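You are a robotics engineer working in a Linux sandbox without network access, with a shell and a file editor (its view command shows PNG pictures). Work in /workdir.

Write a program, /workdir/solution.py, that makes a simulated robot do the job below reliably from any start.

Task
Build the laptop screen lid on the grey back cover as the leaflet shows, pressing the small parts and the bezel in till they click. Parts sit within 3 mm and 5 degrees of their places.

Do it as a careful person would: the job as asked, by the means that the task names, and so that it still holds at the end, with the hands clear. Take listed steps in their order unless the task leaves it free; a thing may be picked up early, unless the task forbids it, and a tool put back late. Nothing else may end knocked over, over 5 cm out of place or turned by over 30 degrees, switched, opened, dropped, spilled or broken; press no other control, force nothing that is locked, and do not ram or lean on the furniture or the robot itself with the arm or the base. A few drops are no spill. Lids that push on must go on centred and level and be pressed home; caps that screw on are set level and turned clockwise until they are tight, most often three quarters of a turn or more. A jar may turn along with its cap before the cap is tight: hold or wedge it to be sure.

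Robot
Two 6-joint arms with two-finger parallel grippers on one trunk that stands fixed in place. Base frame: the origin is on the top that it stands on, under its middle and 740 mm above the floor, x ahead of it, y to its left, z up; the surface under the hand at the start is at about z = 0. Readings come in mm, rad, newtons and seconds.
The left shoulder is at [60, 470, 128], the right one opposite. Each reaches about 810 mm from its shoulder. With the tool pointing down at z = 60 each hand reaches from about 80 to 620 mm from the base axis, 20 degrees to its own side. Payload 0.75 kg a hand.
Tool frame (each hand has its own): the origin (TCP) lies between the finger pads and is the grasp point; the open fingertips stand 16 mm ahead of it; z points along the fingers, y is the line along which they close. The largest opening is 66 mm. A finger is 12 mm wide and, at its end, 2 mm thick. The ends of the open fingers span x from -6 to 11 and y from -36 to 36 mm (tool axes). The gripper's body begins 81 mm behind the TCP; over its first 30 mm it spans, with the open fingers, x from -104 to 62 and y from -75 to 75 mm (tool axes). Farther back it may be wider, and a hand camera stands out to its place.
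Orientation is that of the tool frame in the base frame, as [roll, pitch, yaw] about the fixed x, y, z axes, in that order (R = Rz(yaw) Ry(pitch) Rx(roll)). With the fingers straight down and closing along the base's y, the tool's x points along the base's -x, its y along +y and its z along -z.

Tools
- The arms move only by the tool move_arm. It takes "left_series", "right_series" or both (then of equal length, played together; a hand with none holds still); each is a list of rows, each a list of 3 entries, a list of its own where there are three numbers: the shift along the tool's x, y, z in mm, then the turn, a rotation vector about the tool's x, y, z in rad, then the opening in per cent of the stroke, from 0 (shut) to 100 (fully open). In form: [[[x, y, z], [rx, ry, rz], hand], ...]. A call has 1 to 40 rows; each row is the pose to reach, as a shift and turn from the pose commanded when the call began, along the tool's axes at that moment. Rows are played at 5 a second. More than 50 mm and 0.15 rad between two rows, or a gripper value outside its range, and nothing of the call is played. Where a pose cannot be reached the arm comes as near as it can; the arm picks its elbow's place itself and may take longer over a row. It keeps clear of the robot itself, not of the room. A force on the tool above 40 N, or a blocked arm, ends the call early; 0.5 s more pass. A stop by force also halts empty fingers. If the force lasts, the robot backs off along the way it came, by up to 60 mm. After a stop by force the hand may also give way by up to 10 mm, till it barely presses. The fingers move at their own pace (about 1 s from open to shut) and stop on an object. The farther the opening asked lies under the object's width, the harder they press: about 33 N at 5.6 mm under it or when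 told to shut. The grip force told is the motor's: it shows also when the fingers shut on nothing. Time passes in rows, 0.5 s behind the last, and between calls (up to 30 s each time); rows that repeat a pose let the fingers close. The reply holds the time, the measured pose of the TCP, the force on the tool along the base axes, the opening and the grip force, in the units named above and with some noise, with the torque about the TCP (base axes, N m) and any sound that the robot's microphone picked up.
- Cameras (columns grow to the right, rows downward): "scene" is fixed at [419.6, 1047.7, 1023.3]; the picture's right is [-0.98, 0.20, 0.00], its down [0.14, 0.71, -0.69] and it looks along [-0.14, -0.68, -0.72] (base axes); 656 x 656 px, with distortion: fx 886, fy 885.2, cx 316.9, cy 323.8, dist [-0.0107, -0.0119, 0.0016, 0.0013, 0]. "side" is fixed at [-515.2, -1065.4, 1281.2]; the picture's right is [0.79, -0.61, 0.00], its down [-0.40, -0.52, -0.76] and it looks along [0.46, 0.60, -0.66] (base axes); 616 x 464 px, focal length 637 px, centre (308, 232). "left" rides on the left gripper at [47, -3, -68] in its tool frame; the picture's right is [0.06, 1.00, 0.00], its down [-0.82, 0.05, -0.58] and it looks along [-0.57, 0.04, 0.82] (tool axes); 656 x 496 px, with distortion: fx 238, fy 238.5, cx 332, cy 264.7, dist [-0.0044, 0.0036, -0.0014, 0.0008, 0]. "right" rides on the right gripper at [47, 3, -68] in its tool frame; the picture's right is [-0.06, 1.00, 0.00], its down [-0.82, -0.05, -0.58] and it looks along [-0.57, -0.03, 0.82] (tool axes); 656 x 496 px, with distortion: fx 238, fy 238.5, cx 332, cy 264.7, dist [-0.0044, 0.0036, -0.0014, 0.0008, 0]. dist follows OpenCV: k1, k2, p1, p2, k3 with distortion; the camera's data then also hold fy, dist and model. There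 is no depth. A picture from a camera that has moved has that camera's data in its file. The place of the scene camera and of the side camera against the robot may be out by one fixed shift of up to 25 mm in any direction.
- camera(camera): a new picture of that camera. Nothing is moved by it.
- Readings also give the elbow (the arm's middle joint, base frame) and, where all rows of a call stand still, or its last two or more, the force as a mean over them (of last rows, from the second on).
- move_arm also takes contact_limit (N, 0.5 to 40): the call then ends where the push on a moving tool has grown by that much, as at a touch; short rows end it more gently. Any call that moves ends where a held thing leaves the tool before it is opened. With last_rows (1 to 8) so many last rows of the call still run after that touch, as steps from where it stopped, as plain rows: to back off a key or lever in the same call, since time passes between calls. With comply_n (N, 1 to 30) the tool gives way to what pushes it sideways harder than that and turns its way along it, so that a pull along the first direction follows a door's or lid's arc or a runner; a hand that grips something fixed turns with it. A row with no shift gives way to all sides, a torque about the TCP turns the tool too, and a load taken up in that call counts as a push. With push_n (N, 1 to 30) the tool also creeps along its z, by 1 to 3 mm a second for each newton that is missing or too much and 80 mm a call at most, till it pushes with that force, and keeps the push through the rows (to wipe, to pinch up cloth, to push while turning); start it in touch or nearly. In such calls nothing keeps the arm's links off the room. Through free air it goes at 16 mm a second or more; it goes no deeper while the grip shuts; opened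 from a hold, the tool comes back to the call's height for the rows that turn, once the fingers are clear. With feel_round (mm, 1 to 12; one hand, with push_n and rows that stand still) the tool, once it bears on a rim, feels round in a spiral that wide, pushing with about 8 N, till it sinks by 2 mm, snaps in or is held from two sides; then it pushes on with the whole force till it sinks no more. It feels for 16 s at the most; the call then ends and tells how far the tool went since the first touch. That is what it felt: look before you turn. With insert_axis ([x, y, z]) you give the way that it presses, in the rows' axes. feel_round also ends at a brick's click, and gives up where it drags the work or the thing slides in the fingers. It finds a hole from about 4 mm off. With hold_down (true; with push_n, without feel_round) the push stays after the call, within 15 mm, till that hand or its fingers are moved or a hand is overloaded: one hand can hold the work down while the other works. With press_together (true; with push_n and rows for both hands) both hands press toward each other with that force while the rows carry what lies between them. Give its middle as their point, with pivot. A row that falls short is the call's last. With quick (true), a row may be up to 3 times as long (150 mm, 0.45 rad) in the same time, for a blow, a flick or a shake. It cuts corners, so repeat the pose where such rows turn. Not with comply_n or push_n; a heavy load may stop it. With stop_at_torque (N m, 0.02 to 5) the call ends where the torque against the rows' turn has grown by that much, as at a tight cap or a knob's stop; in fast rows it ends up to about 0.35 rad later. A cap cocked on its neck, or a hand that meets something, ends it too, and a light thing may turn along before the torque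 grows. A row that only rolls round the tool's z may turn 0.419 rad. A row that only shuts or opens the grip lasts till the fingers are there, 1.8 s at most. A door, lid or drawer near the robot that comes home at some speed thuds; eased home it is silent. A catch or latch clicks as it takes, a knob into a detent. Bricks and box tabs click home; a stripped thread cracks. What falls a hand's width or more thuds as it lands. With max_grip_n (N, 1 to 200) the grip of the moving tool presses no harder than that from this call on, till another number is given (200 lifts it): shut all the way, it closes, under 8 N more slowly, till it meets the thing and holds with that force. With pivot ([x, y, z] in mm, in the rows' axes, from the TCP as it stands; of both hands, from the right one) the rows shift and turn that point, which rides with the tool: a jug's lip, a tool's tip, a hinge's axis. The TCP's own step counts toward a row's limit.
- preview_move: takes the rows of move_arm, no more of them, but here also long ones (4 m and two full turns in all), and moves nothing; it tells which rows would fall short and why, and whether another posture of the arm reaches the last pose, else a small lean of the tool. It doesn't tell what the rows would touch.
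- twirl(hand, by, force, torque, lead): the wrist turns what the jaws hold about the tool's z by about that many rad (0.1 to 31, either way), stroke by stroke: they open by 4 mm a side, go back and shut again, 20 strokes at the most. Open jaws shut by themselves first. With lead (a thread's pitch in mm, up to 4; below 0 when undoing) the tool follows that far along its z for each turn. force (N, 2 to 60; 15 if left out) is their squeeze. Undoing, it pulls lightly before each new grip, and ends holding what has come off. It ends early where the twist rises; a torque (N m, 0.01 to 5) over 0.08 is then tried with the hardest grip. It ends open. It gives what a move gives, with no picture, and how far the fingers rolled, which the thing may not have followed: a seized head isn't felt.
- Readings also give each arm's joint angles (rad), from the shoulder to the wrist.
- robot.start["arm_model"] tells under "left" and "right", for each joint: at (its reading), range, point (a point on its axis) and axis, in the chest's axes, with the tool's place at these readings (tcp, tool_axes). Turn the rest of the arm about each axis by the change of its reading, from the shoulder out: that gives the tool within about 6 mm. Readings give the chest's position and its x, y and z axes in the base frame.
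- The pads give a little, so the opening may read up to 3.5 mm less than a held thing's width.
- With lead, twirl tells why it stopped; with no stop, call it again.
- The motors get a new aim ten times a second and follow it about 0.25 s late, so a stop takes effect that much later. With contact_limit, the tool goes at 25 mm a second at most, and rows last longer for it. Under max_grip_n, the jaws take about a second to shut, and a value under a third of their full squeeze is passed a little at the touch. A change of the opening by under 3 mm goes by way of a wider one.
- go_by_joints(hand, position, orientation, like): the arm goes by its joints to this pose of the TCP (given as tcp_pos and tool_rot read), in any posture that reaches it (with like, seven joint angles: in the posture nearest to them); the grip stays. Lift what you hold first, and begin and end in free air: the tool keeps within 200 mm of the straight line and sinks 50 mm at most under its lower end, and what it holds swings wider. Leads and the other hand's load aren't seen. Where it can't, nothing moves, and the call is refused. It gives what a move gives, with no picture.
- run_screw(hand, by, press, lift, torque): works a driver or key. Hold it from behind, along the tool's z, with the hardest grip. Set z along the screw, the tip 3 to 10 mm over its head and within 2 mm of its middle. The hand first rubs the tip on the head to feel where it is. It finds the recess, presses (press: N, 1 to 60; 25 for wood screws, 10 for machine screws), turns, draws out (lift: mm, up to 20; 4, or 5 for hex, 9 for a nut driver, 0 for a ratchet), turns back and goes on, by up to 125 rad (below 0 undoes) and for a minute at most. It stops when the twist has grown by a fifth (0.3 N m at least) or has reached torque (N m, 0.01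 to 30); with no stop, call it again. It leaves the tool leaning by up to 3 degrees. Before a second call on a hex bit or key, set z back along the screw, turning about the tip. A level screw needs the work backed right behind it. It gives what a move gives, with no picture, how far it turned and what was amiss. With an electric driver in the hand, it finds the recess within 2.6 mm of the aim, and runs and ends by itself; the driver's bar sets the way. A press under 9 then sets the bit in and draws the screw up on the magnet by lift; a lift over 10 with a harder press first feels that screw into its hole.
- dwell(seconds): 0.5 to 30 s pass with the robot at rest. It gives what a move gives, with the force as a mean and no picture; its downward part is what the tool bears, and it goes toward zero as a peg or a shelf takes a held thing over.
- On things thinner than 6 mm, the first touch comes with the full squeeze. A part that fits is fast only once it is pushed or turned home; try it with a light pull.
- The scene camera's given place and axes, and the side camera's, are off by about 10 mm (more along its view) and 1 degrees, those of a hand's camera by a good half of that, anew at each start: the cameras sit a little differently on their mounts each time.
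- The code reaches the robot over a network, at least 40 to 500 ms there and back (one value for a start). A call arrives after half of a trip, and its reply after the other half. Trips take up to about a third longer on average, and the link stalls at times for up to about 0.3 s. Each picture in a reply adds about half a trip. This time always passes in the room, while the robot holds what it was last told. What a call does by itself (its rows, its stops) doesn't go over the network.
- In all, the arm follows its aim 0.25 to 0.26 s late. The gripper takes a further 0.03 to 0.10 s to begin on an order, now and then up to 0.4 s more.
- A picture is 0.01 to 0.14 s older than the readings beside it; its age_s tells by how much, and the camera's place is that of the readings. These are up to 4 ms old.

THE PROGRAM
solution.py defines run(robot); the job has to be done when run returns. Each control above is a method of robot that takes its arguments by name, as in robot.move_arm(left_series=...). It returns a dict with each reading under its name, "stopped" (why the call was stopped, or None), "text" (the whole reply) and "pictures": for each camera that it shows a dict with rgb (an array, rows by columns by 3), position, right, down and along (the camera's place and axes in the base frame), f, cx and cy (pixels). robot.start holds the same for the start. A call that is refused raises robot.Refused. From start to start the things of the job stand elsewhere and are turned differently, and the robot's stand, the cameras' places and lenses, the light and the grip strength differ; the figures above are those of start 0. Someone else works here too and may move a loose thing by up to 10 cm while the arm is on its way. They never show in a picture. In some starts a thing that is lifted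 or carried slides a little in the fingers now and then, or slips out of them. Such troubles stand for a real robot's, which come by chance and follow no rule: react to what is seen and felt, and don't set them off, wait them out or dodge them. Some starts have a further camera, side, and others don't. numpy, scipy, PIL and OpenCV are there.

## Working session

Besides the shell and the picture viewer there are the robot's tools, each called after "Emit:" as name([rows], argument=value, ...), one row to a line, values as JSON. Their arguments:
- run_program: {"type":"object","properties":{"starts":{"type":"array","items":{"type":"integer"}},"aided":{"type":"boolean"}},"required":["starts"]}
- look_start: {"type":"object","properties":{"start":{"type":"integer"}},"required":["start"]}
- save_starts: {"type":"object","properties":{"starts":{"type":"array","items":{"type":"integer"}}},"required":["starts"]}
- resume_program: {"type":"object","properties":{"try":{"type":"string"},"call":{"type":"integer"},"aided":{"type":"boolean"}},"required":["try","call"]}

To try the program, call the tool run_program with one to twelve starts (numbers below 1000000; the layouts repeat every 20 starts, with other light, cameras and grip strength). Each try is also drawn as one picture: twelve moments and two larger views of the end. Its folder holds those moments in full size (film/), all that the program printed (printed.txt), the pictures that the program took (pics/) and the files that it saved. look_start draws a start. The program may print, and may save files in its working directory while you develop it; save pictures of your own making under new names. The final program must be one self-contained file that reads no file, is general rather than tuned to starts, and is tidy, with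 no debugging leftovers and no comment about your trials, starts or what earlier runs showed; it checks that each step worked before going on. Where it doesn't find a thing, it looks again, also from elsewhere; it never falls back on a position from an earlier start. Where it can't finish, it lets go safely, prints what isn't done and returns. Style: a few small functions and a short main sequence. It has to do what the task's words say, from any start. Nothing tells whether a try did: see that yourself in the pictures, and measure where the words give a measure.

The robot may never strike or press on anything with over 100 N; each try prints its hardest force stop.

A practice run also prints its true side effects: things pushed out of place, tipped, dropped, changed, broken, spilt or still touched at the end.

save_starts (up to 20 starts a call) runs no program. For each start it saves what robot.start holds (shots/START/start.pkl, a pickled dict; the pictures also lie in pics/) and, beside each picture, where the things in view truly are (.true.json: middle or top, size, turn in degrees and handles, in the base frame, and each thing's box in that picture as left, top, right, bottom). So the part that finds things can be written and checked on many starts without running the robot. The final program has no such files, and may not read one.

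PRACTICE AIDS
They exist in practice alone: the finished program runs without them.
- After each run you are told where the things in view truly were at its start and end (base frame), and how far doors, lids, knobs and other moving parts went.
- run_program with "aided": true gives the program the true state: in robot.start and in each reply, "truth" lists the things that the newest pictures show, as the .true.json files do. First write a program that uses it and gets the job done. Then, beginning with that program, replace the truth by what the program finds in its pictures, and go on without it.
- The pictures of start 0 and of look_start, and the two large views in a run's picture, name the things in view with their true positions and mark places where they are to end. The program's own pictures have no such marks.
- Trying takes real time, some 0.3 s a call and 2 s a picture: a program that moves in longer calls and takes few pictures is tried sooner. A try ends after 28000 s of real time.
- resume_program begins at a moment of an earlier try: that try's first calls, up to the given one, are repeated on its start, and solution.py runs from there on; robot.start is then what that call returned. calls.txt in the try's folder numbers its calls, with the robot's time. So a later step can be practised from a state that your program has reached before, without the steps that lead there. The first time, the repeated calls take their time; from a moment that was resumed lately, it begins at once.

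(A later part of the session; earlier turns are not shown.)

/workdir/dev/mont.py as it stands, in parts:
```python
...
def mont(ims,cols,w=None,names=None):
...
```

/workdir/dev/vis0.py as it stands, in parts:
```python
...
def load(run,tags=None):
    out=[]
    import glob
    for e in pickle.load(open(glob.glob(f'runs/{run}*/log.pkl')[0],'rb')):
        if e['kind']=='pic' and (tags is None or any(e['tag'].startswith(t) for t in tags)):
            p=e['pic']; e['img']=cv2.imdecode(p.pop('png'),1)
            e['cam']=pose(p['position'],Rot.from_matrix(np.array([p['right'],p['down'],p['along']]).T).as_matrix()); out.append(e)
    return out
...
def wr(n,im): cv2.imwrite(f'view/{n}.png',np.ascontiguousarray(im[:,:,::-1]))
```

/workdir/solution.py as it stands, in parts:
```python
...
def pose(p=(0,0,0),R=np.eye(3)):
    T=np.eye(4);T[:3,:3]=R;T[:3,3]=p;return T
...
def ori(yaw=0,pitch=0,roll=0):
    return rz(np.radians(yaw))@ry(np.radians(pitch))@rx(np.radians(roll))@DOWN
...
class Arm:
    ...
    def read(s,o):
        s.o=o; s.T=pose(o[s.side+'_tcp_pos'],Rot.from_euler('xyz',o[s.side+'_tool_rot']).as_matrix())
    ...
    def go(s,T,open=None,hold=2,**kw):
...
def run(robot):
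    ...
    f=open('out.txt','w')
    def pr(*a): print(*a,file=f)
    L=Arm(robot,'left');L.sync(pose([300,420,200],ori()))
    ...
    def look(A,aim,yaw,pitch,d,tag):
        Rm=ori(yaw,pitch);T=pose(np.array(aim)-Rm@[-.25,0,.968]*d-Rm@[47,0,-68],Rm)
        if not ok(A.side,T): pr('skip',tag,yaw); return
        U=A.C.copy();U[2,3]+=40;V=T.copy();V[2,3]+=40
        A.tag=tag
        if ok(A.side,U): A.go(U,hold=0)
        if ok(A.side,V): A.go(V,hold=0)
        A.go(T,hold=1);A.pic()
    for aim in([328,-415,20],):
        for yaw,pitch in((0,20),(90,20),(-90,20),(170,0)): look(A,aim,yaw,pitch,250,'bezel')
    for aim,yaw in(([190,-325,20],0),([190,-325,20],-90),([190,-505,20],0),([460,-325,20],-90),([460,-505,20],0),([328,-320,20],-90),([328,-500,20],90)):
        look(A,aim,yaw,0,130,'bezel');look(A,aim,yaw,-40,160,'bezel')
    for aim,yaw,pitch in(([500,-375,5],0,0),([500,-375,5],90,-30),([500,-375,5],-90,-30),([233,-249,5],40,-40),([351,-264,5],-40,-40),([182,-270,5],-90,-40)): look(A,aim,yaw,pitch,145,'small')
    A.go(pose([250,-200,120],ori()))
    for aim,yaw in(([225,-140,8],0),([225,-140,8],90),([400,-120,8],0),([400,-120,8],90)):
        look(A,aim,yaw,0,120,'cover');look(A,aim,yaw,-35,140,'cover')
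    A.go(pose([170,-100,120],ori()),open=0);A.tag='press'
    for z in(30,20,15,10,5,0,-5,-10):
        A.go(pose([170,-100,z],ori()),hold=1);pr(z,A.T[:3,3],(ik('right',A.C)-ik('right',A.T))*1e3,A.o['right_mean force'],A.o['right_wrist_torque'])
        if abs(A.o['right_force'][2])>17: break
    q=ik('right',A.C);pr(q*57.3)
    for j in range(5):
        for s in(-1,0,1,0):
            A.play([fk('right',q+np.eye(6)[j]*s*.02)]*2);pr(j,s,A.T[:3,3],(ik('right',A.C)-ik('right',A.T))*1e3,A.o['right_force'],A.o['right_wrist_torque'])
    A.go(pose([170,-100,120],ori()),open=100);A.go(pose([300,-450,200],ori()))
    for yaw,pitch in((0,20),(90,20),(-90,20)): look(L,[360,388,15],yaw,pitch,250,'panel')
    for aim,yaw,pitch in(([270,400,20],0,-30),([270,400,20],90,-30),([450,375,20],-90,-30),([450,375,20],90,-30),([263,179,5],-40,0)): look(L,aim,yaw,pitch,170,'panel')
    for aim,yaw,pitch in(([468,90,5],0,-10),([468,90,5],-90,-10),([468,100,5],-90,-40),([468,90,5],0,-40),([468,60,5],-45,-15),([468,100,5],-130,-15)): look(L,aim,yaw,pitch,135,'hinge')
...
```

View /workdir/view/a.png

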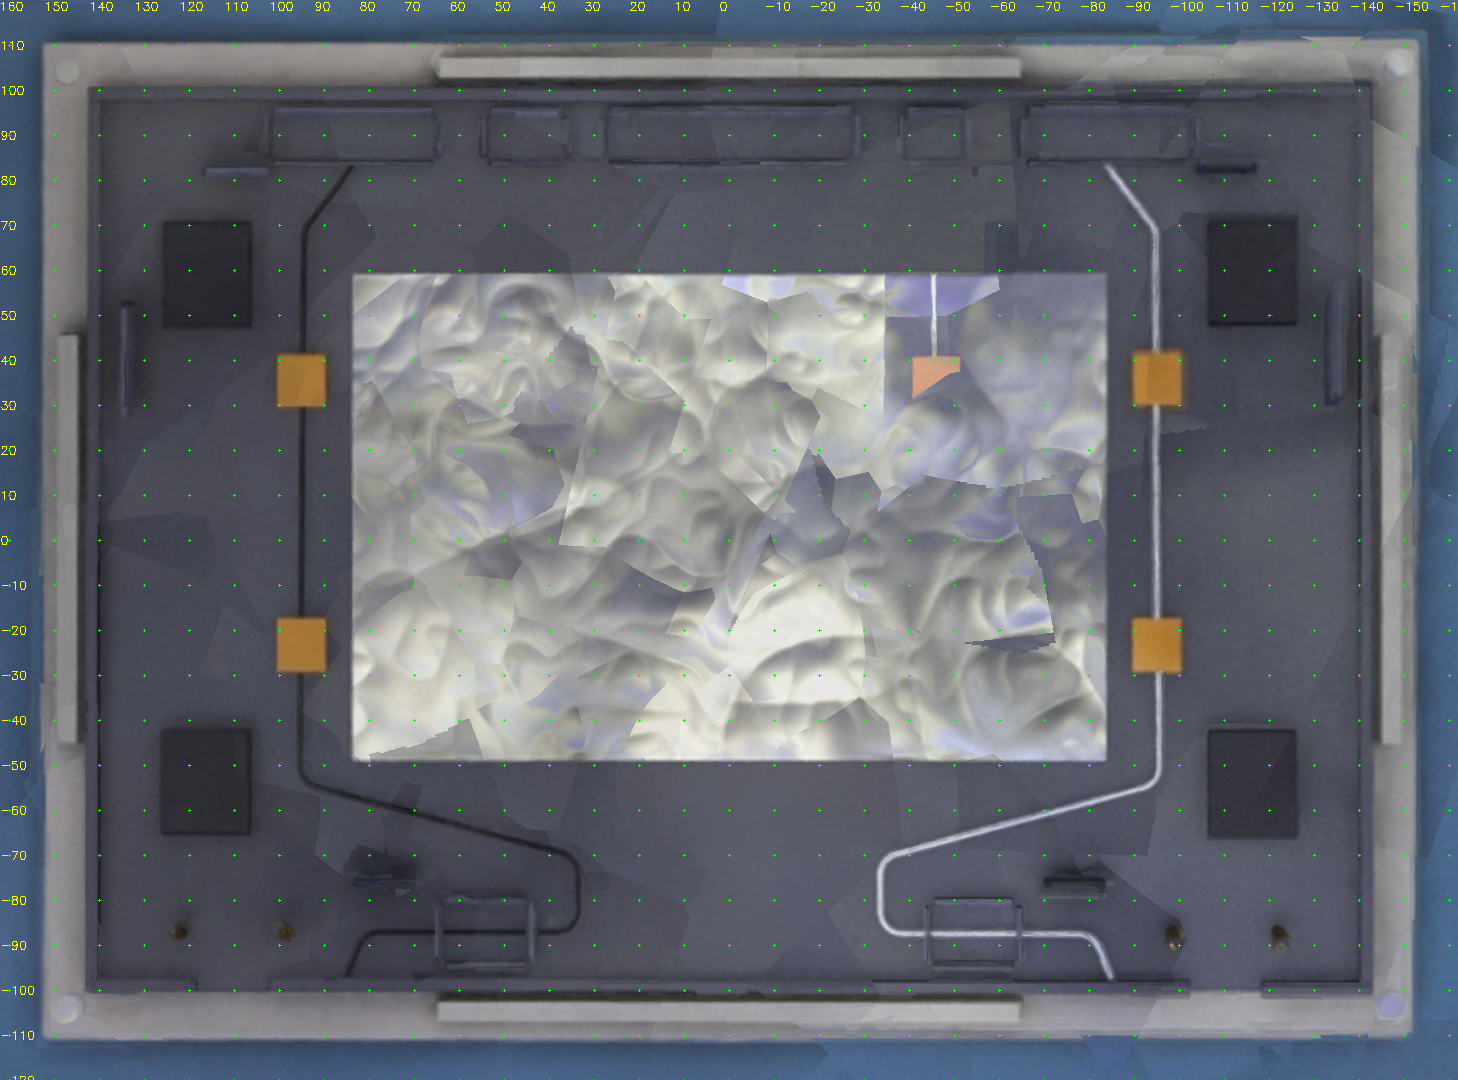

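```bash
cd /workdir; python3 - <<'E'
s=open('solution.py').read()
a=s.index("    for aim in([328,-415,20],)");b=s.index("    A.go(pose([170,-100,120],ori()),open=0)")
s=s[:a]+s[b:]
s=s.replace("A.o['right_mean force']","A.o['right_force']").replace("U[2,3]+=40;V=T.copy();V[2,3]+=40","U[2,3]=max(130,U[2,3]);V=T.copy();V[2,3]=max(130,V[2,3])").replace("def pr(*a): print(*a,file=f)","def pr(*a): print(*a,file=f,flush=True)")
open('solution.py','w').write(s)
E
cat >> dev/lib.py <<'E'
import json
def loadpics(d,cams=('left','right')):
    out=[]
    for f in sorted(glob.glob(d+'/pics/*.png')):
        side=f[:-4].split('_')[-1]
        if side in cams:
            p=json.load(open(f[:-4]+'.json'));out.append(dict(side=side,name=f.split('/')[-1][:-4],img=cv2.imread(f)[:,:,::-1].copy(),cam=pose(p['position'],Rot.from_matrix(np.array([p['right'],p['down'],p['along']]).T).as_matrix())))
    return out
E
```

```text
(no output)
```

Emit:
run_program(starts=[5], aided=true)

```text
start 5: the program ran to its end; ended at 126 s after 92 calls; force stops 0; side effects: none; picture: runs/009_start5/film.png
truly, at the start (base frame, mm): new display panel middle [360.0, 388.0, 22.0], turned 171.0 degrees; left lid hinge middle [468.0, 51.0, 5.0], turned -180.0 degrees; hinge cap middle [134.0, 17.0, 4.0], turned 146.0 degrees; copper aerial middle [192.0, 222.0, 3.0], turned -72.0 degrees; white wire clip middle [170.0, -171.0, 3.0], turned 33.0 degrees; right lid hinge middle [523.0, -368.0, 5.0], turned -97.0 degrees; hinge cap middle [233.0, -249.0, 4.0], turned 41.0 degrees; copper aerial middle [182.0, -270.0, 3.0], turned 77.0 degrees; white wire clip middle [351.0, -264.0, 3.0], turned 142.0 degrees; green webcam board middle [263.0, 179.0, 3.0], turned -43.0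 degrees; pink microphone middle [335.0, -365.0, 3.0], turned -87.0 degrees; gold lid catch middle [460.0, -194.0, 3.0], turned 77.0 degrees; new black bezel middle [328.0, -415.0, 17.0], turned 0.0 degrees; red bumper middle [86.0, -17.0, 4.0], turned -33.0 degrees; red bumper middle [419.0, -274.0, 4.0], turned 73.0 degrees; grey back cover middle [313.0, -50.0, 11.0], turned -90.0 degrees
truly, at the end (base frame, mm): new display panel middle [360.0, 388.0, 22.0], turned 171.0 degrees; left lid hinge middle [468.0, 51.0, 5.0], turned -180.0 degrees; hinge cap middle [134.0, 17.0, 4.0], turned 146.0 degrees; copper aerial middle [192.0, 222.0, 3.0], turned -72.0 degrees; white wire clip middle [170.0, -171.0, 3.0], turned 33.0 degrees; right lid hinge middle [523.0, -368.0, 5.0], turned -97.0 degrees; hinge cap middle [233.0, -249.0, 4.0], turned 41.0 degrees; copper aerial middle [182.0, -270.0, 3.0], turned 77.0 degrees; white wire clip middle [351.0, -264.0, 3.0], turned 142.0 degrees; green webcam board middle [263.0, 179.0, 3.0], turned -43.0 degrees; pink microphone middle [335.0, -365.0, 3.0], turned -87.0 degrees; gold lid catch middle [460.0, -194.0, 3.0], turned 77.0 degrees; new black bezel middle [328.0, -415.0, 17.0], turned 0.0 degrees; red bumper middle [86.0, -17.0, 4.0], turned -33.0 degrees; red bumper middle [419.0, -274.0, 4.0], turned 73.0 degrees; thumb nut middle [338.0, 682.0, 63.0], turned -90.0 degrees
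```

```bash
cd /workdir; cat runs/009*/out.txt; rm view/a.png; python3 - <<'E'
import sys; sys.path.insert(0,'dev')
from lib import *
P=load('009');Q=loadpics('runs/008_start5');print(len(Q))
wr('a',mont([e['img'][60:300,130:530] for e in P if e['tag'] in('hinge',)]+[e['img'][60:300,130:530] for e in Q[-14:-8]],3,520))
E
```

```text
30 [169.  -99.1  27. ] [ -3.1 -11.    5.   -0.1  -0.9  -2.5] [0.0, 0.5, 1.8] [-0.07, -0.01, -0.04]
20 [169.  -99.9  16.5] [ -2.5 -10.1   1.6  -0.1   1.6  -1.9] [-1.2, 0.4, 2.1] [-0.07, -0.02, -0.02]
15 [ 169.  -100.2   15.8] [ -2.3  -0.8   4.6  -0.1 -10.7  -1.7] [-1.3, -2.8, 13.3] [-0.2, 0.17, 0.0]
10 [ 169.  -100.3   15.8] [ -2.5  12.4   4.3   0.6 -18.2  -2.2] [-1.7, -5.0, 21.2] [-0.29, 0.23, 0.03]
[ 73.4  18.1 110.    0.   51.9  73.4]
0 -1 [ 169.2 -100.5   15.8] [-18.6  12.9   3.5  -7.4 -17.7   4.3] [-5.2, -5.6, 20.4] [-0.19, 0.24, 0.09]
0 0 [ 169.2 -100.4   15.8] [  1.3  12.6   3.9  -7.3 -17.9   5.2] [-2.7, -6.4, 22.3] [-0.23, 0.25, 0.08]
0 1 [ 168.9 -100.1   15.8] [ 16.3  12.9   3.5   2.5 -16.2   3.3] [1.6, -7.6, 21.2] [-0.19, 0.2, 0.04]
0 0 [ 169.  -100.3   15.8] [ -3.3  13.3   2.8   2.5 -15.9   3.7] [-1.2, -6.6, 22.5] [-0.28, 0.2, 0.13]
1 -1 [ 169.  -100.3   15.9] [ -3.   -5.5   1.3   1.8 -13.7   2.5] [-1.9, -3.0, 13.1] [-0.22, 0.17, 0.14]
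1 0 [ 169.  -100.3   15.8] [ -3.   14.3   1.2   1.8 -13.4   2.5] [-1.5, -7.4, 19.7] [-0.13, 0.22, 0.12]
1 1 [ 169.  -100.3   15.7] [ -2.   33.8   1.6  -0.6 -13.9   3.9] [-1.7, -9.6, 28.8] [-0.13, 0.26, 0.18]
1 0 [ 169.  -100.3   15.8] [ -3.   14.3   1.2   1.8 -13.4  -0.5] [-0.3, -3.4, 18.9] [-0.3, 0.22, 0.15]
2 -1 [ 169.2 -100.4   15.8] [ -1.6  13.6 -17.7  -0.2 -15.4   2.1] [-5.2, -12.5, 17.2] [-0.13, 0.13, 0.07]
2 0 [ 169.1 -100.3   15.8] [ -1.9  13.4   2.6  -0.2 -15.5   1.8] [-2.8, -5.0, 20.4] [-0.26, 0.22, 0.07]
2 1 [ 168.9 -100.3   15.8] [-2.5 16.9 17.   0.  -7.   1. ] [-0.5, 0.8, 21.7] [-0.16, 0.21, -0.01]
2 0 [ 169.  -100.4   15.9] [-2.4 16.8 -2.4  0.4 -8.5  1. ] [-2.2, -4.3, 17.3] [-0.04, 0.16, 0.04]
3 -1 [ 168.9 -100.4   15.9] [ -5.4  16.6  -2.1 -12.9  -9.    0.9] [-3.8, -6.6, 18.7] [-0.09, 0.27, -0.04]
3 0 [ 169.1 -100.4   15.8] [ -2.4  15.5  -0.7   1.1 -10.8   2.5] [-1.6, -7.4, 17.4] [-0.05, 0.16, 0.11]
3 1 [ 169.4 -100.4   15.8] [  4.9  15.5  -0.8   5.2 -10.2   1.2] [1.5, -5.2, 20.0] [-0.27, 0.13, 0.2]
3 0 [ 169.2 -100.4   15.8] [  0.8  14.5   0.8  -6.1 -13.   -1.1] [-1.6, -7.0, 19.2] [-0.1, 0.22, 0.04]
4 -1 [ 169.2 -100.4   15.8] [  0.8  14.5   0.8  -6.1 -33.1   0.9] [-2.6, -10.1, 21.5] [-0.24, 0.3, 0.0]
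4 0 [ 169.2 -100.4   15.9] [  0.8  14.7   0.9  -6.1 -13.3   0.9] [-1.3, -4.8, 18.7] [-0.19, 0.2, 0.01]
4 1 [ 169.1 -100.3   15.8] [ 0.2 13.3  2.8 -5.4  4.3 -0.1] [-0.5, -1.0, 14.0] [0.02, 0.13, 0.0]
4 0 [ 169.2 -100.3   15.8] [ -0.2  12.8   3.6  -3.8 -16.9  -1.5] [-2.4, -4.7, 18.9] [-0.18, 0.17, 0.04]
34
```

View /workdir/view/a.png

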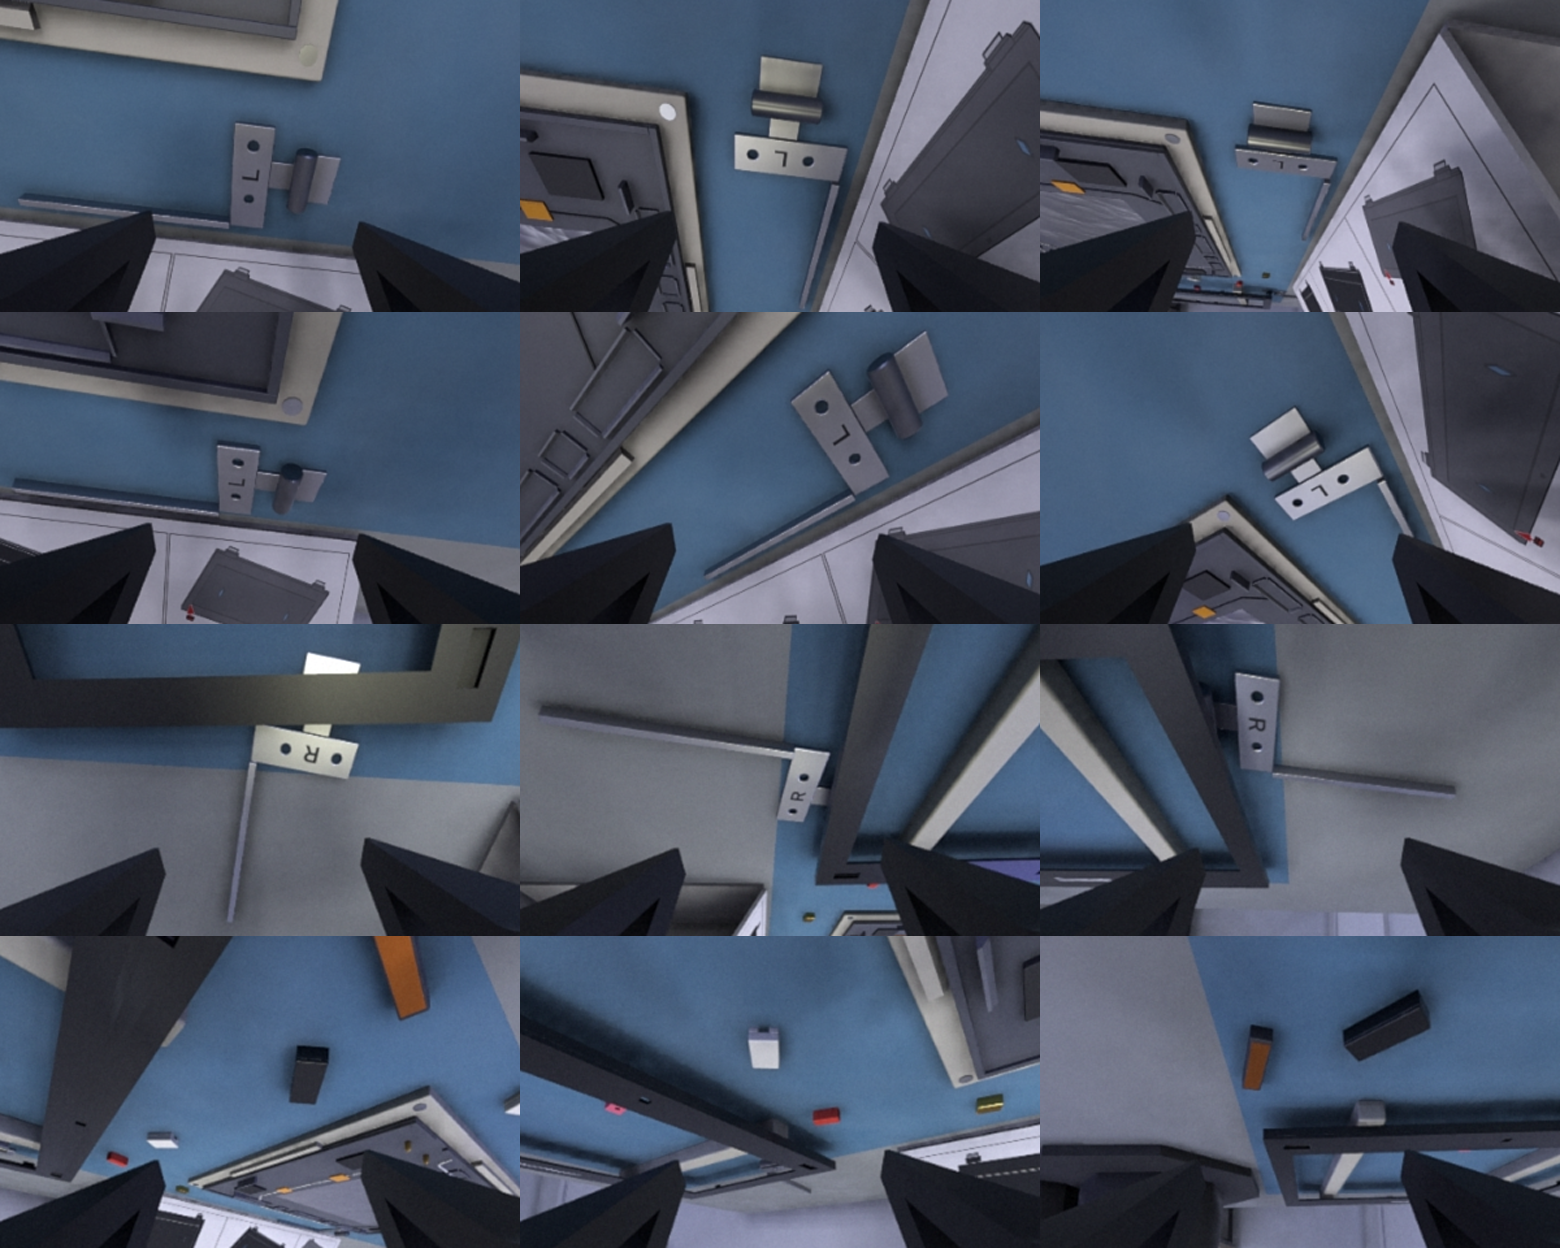

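```bash
cd /workdir
python3 - <<'E'
import sys; sys.path.insert(0,'dev')
from lib import *
P=load('009');Q=loadpics('runs/008_start5')
pn=[e for e in P if e['tag']=='panel'];tb=[e for e in P if e['tag']=='table'];print(len(pn))
wr('a',mont([Q[i]['img'][:340] for i in (2,6,9,16)]+[pn[i]['img'][:340] for i in (1,3,4)]+[tb[1]['img'][:340]],2,760))
E
```

```text
8
```

View /workdir/view/a.png

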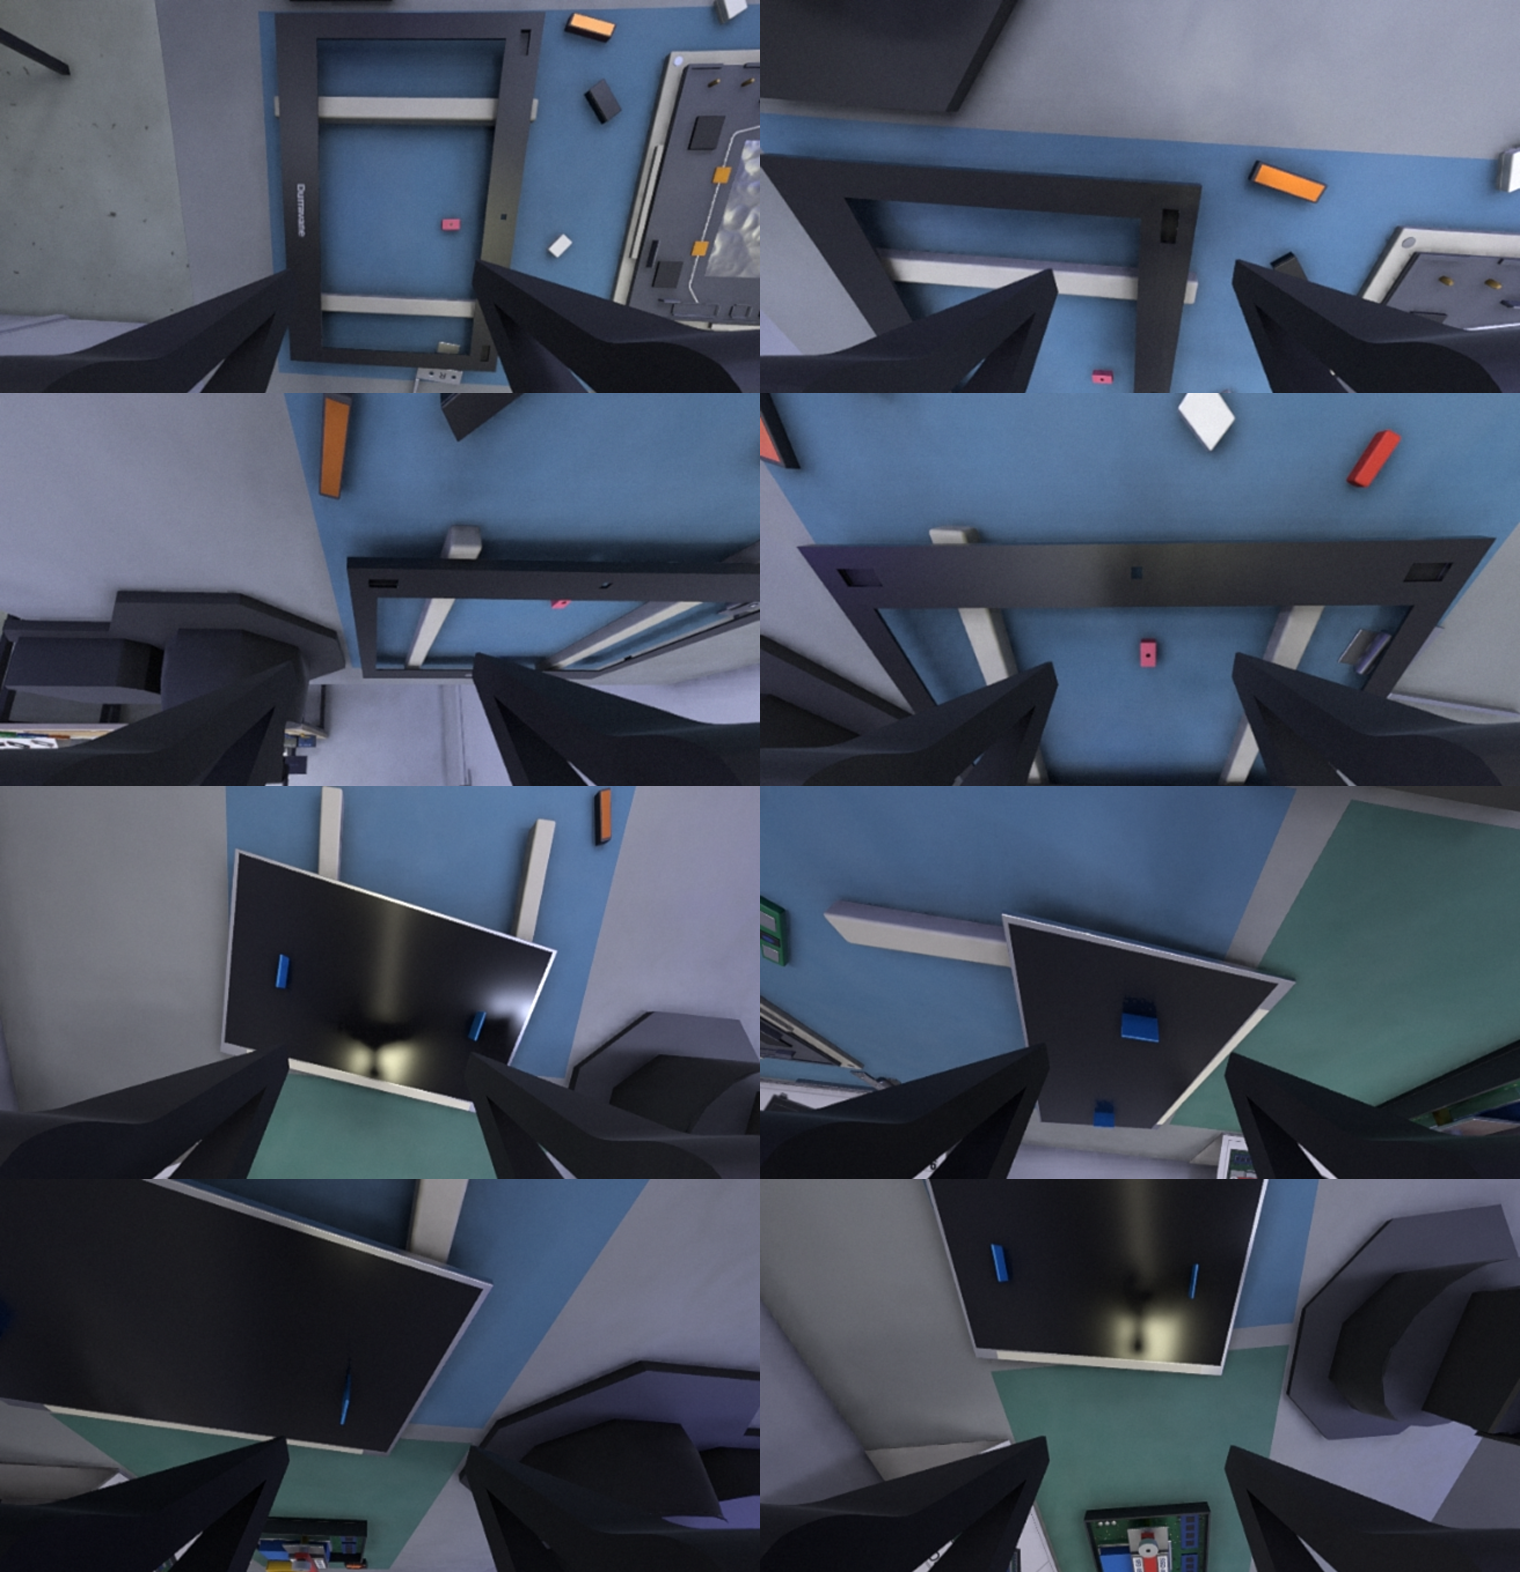

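```bash
cd /workdir && ls -la && ls -la src dev runs
```

```text
total 48
drwxr-xr-x  9 agent agent 4096 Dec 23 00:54 .
drwxr-xr-x 22 root  root  4096 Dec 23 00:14 ..
drwxr-xr-x  2 agent agent 4096 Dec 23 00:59 dev
drwxr-xr-x  2 agent agent 4096 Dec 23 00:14 pics
drwxr-xr-x 11 agent agent 4096 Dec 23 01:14 runs
drwxr-xr-x 22 agent agent 4096 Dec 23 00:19 shots
-rw-r--r--  1 agent agent 4883 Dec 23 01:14 solution.py
drwxr-xr-x  2 agent agent 4096 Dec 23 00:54 src
drwxr-xr-x  3 agent agent 4096 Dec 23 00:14 start0
drwxr-xr-x  2 agent agent 4096 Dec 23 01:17 view
dev:
total 484328
drwxr-xr-x 2 agent agent      4096 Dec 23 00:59 .
drwxr-xr-x 9 agent agent      4096 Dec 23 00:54 ..
-rw-r--r-- 1 agent agent       942 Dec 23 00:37 a1.py
-rw-r--r-- 1 agent agent      2478 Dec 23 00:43 ba.py
-rw-r--r-- 1 agent agent      3630 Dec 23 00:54 ba2.py
-rw-r--r-- 1 agent agent      2741 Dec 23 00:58 ba3.py
-rw-r--r-- 1 agent agent 165291947 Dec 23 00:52 ba5.pkl
-rw-r--r-- 1 agent agent 165292009 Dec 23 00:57 ba5b.pkl
-rw-r--r-- 1 agent agent 165291978 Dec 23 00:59 ba5c.pkl
-rw-r--r-- 1 agent agent      1384 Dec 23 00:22 base0.py
-rw-r--r-- 1 agent agent      3023 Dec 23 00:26 base1.py
-rw-r--r-- 1 agent agent      2929 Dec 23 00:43 edge0.py
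-rw-r--r-- 1 agent agent      1588 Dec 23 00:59 kin.py
-rw-r--r-- 1 agent agent      2585 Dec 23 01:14 lib.py
-rw-r--r-- 1 agent agent       822 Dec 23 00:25 mont.py
-rw-r--r-- 1 agent agent       579 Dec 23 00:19 survey.py
-rw-r--r-- 1 agent agent       582 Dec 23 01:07 t.py
-rw-r--r-- 1 agent agent      1930 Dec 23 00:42 vis0.py

runs:
total 44
drwxr-xr-x 11 agent agent 4096 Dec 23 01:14 .
drwxr-xr-x  9 agent agent 4096 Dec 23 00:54 ..
drwxr-xr-x  3 agent agent 4096 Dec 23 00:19 002_start1
drwxr-xr-x  4 agent agent 4096 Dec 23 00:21 003_start3
drwxr-xr-x  4 agent agent 4096 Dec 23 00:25 004_start5
drwxr-xr-x  4 agent agent 4096 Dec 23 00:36 005_start5
drwxr-xr-x  4 agent agent 4096 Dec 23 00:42 006_start5
drwxr-xr-x  4 agent agent 4096 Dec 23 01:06 007_start28
drwxr-xr-x  4 agent agent 4096 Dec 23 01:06 007_start5
drwxr-xr-x  4 agent agent 4096 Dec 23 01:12 008_start5
drwxr-xr-x  4 agent agent 4096 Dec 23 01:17 009_start5

src:
total 20
drwxr-xr-x 2 agent agent 4096 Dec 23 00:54 .
drwxr-xr-x 9 agent agent 4096 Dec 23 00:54 ..
-rw-r--r-- 1 agent agent 1444 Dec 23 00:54 10_geometry.py
-rw-r--r-- 1 agent agent 6998 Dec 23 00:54 30_fit.py
```

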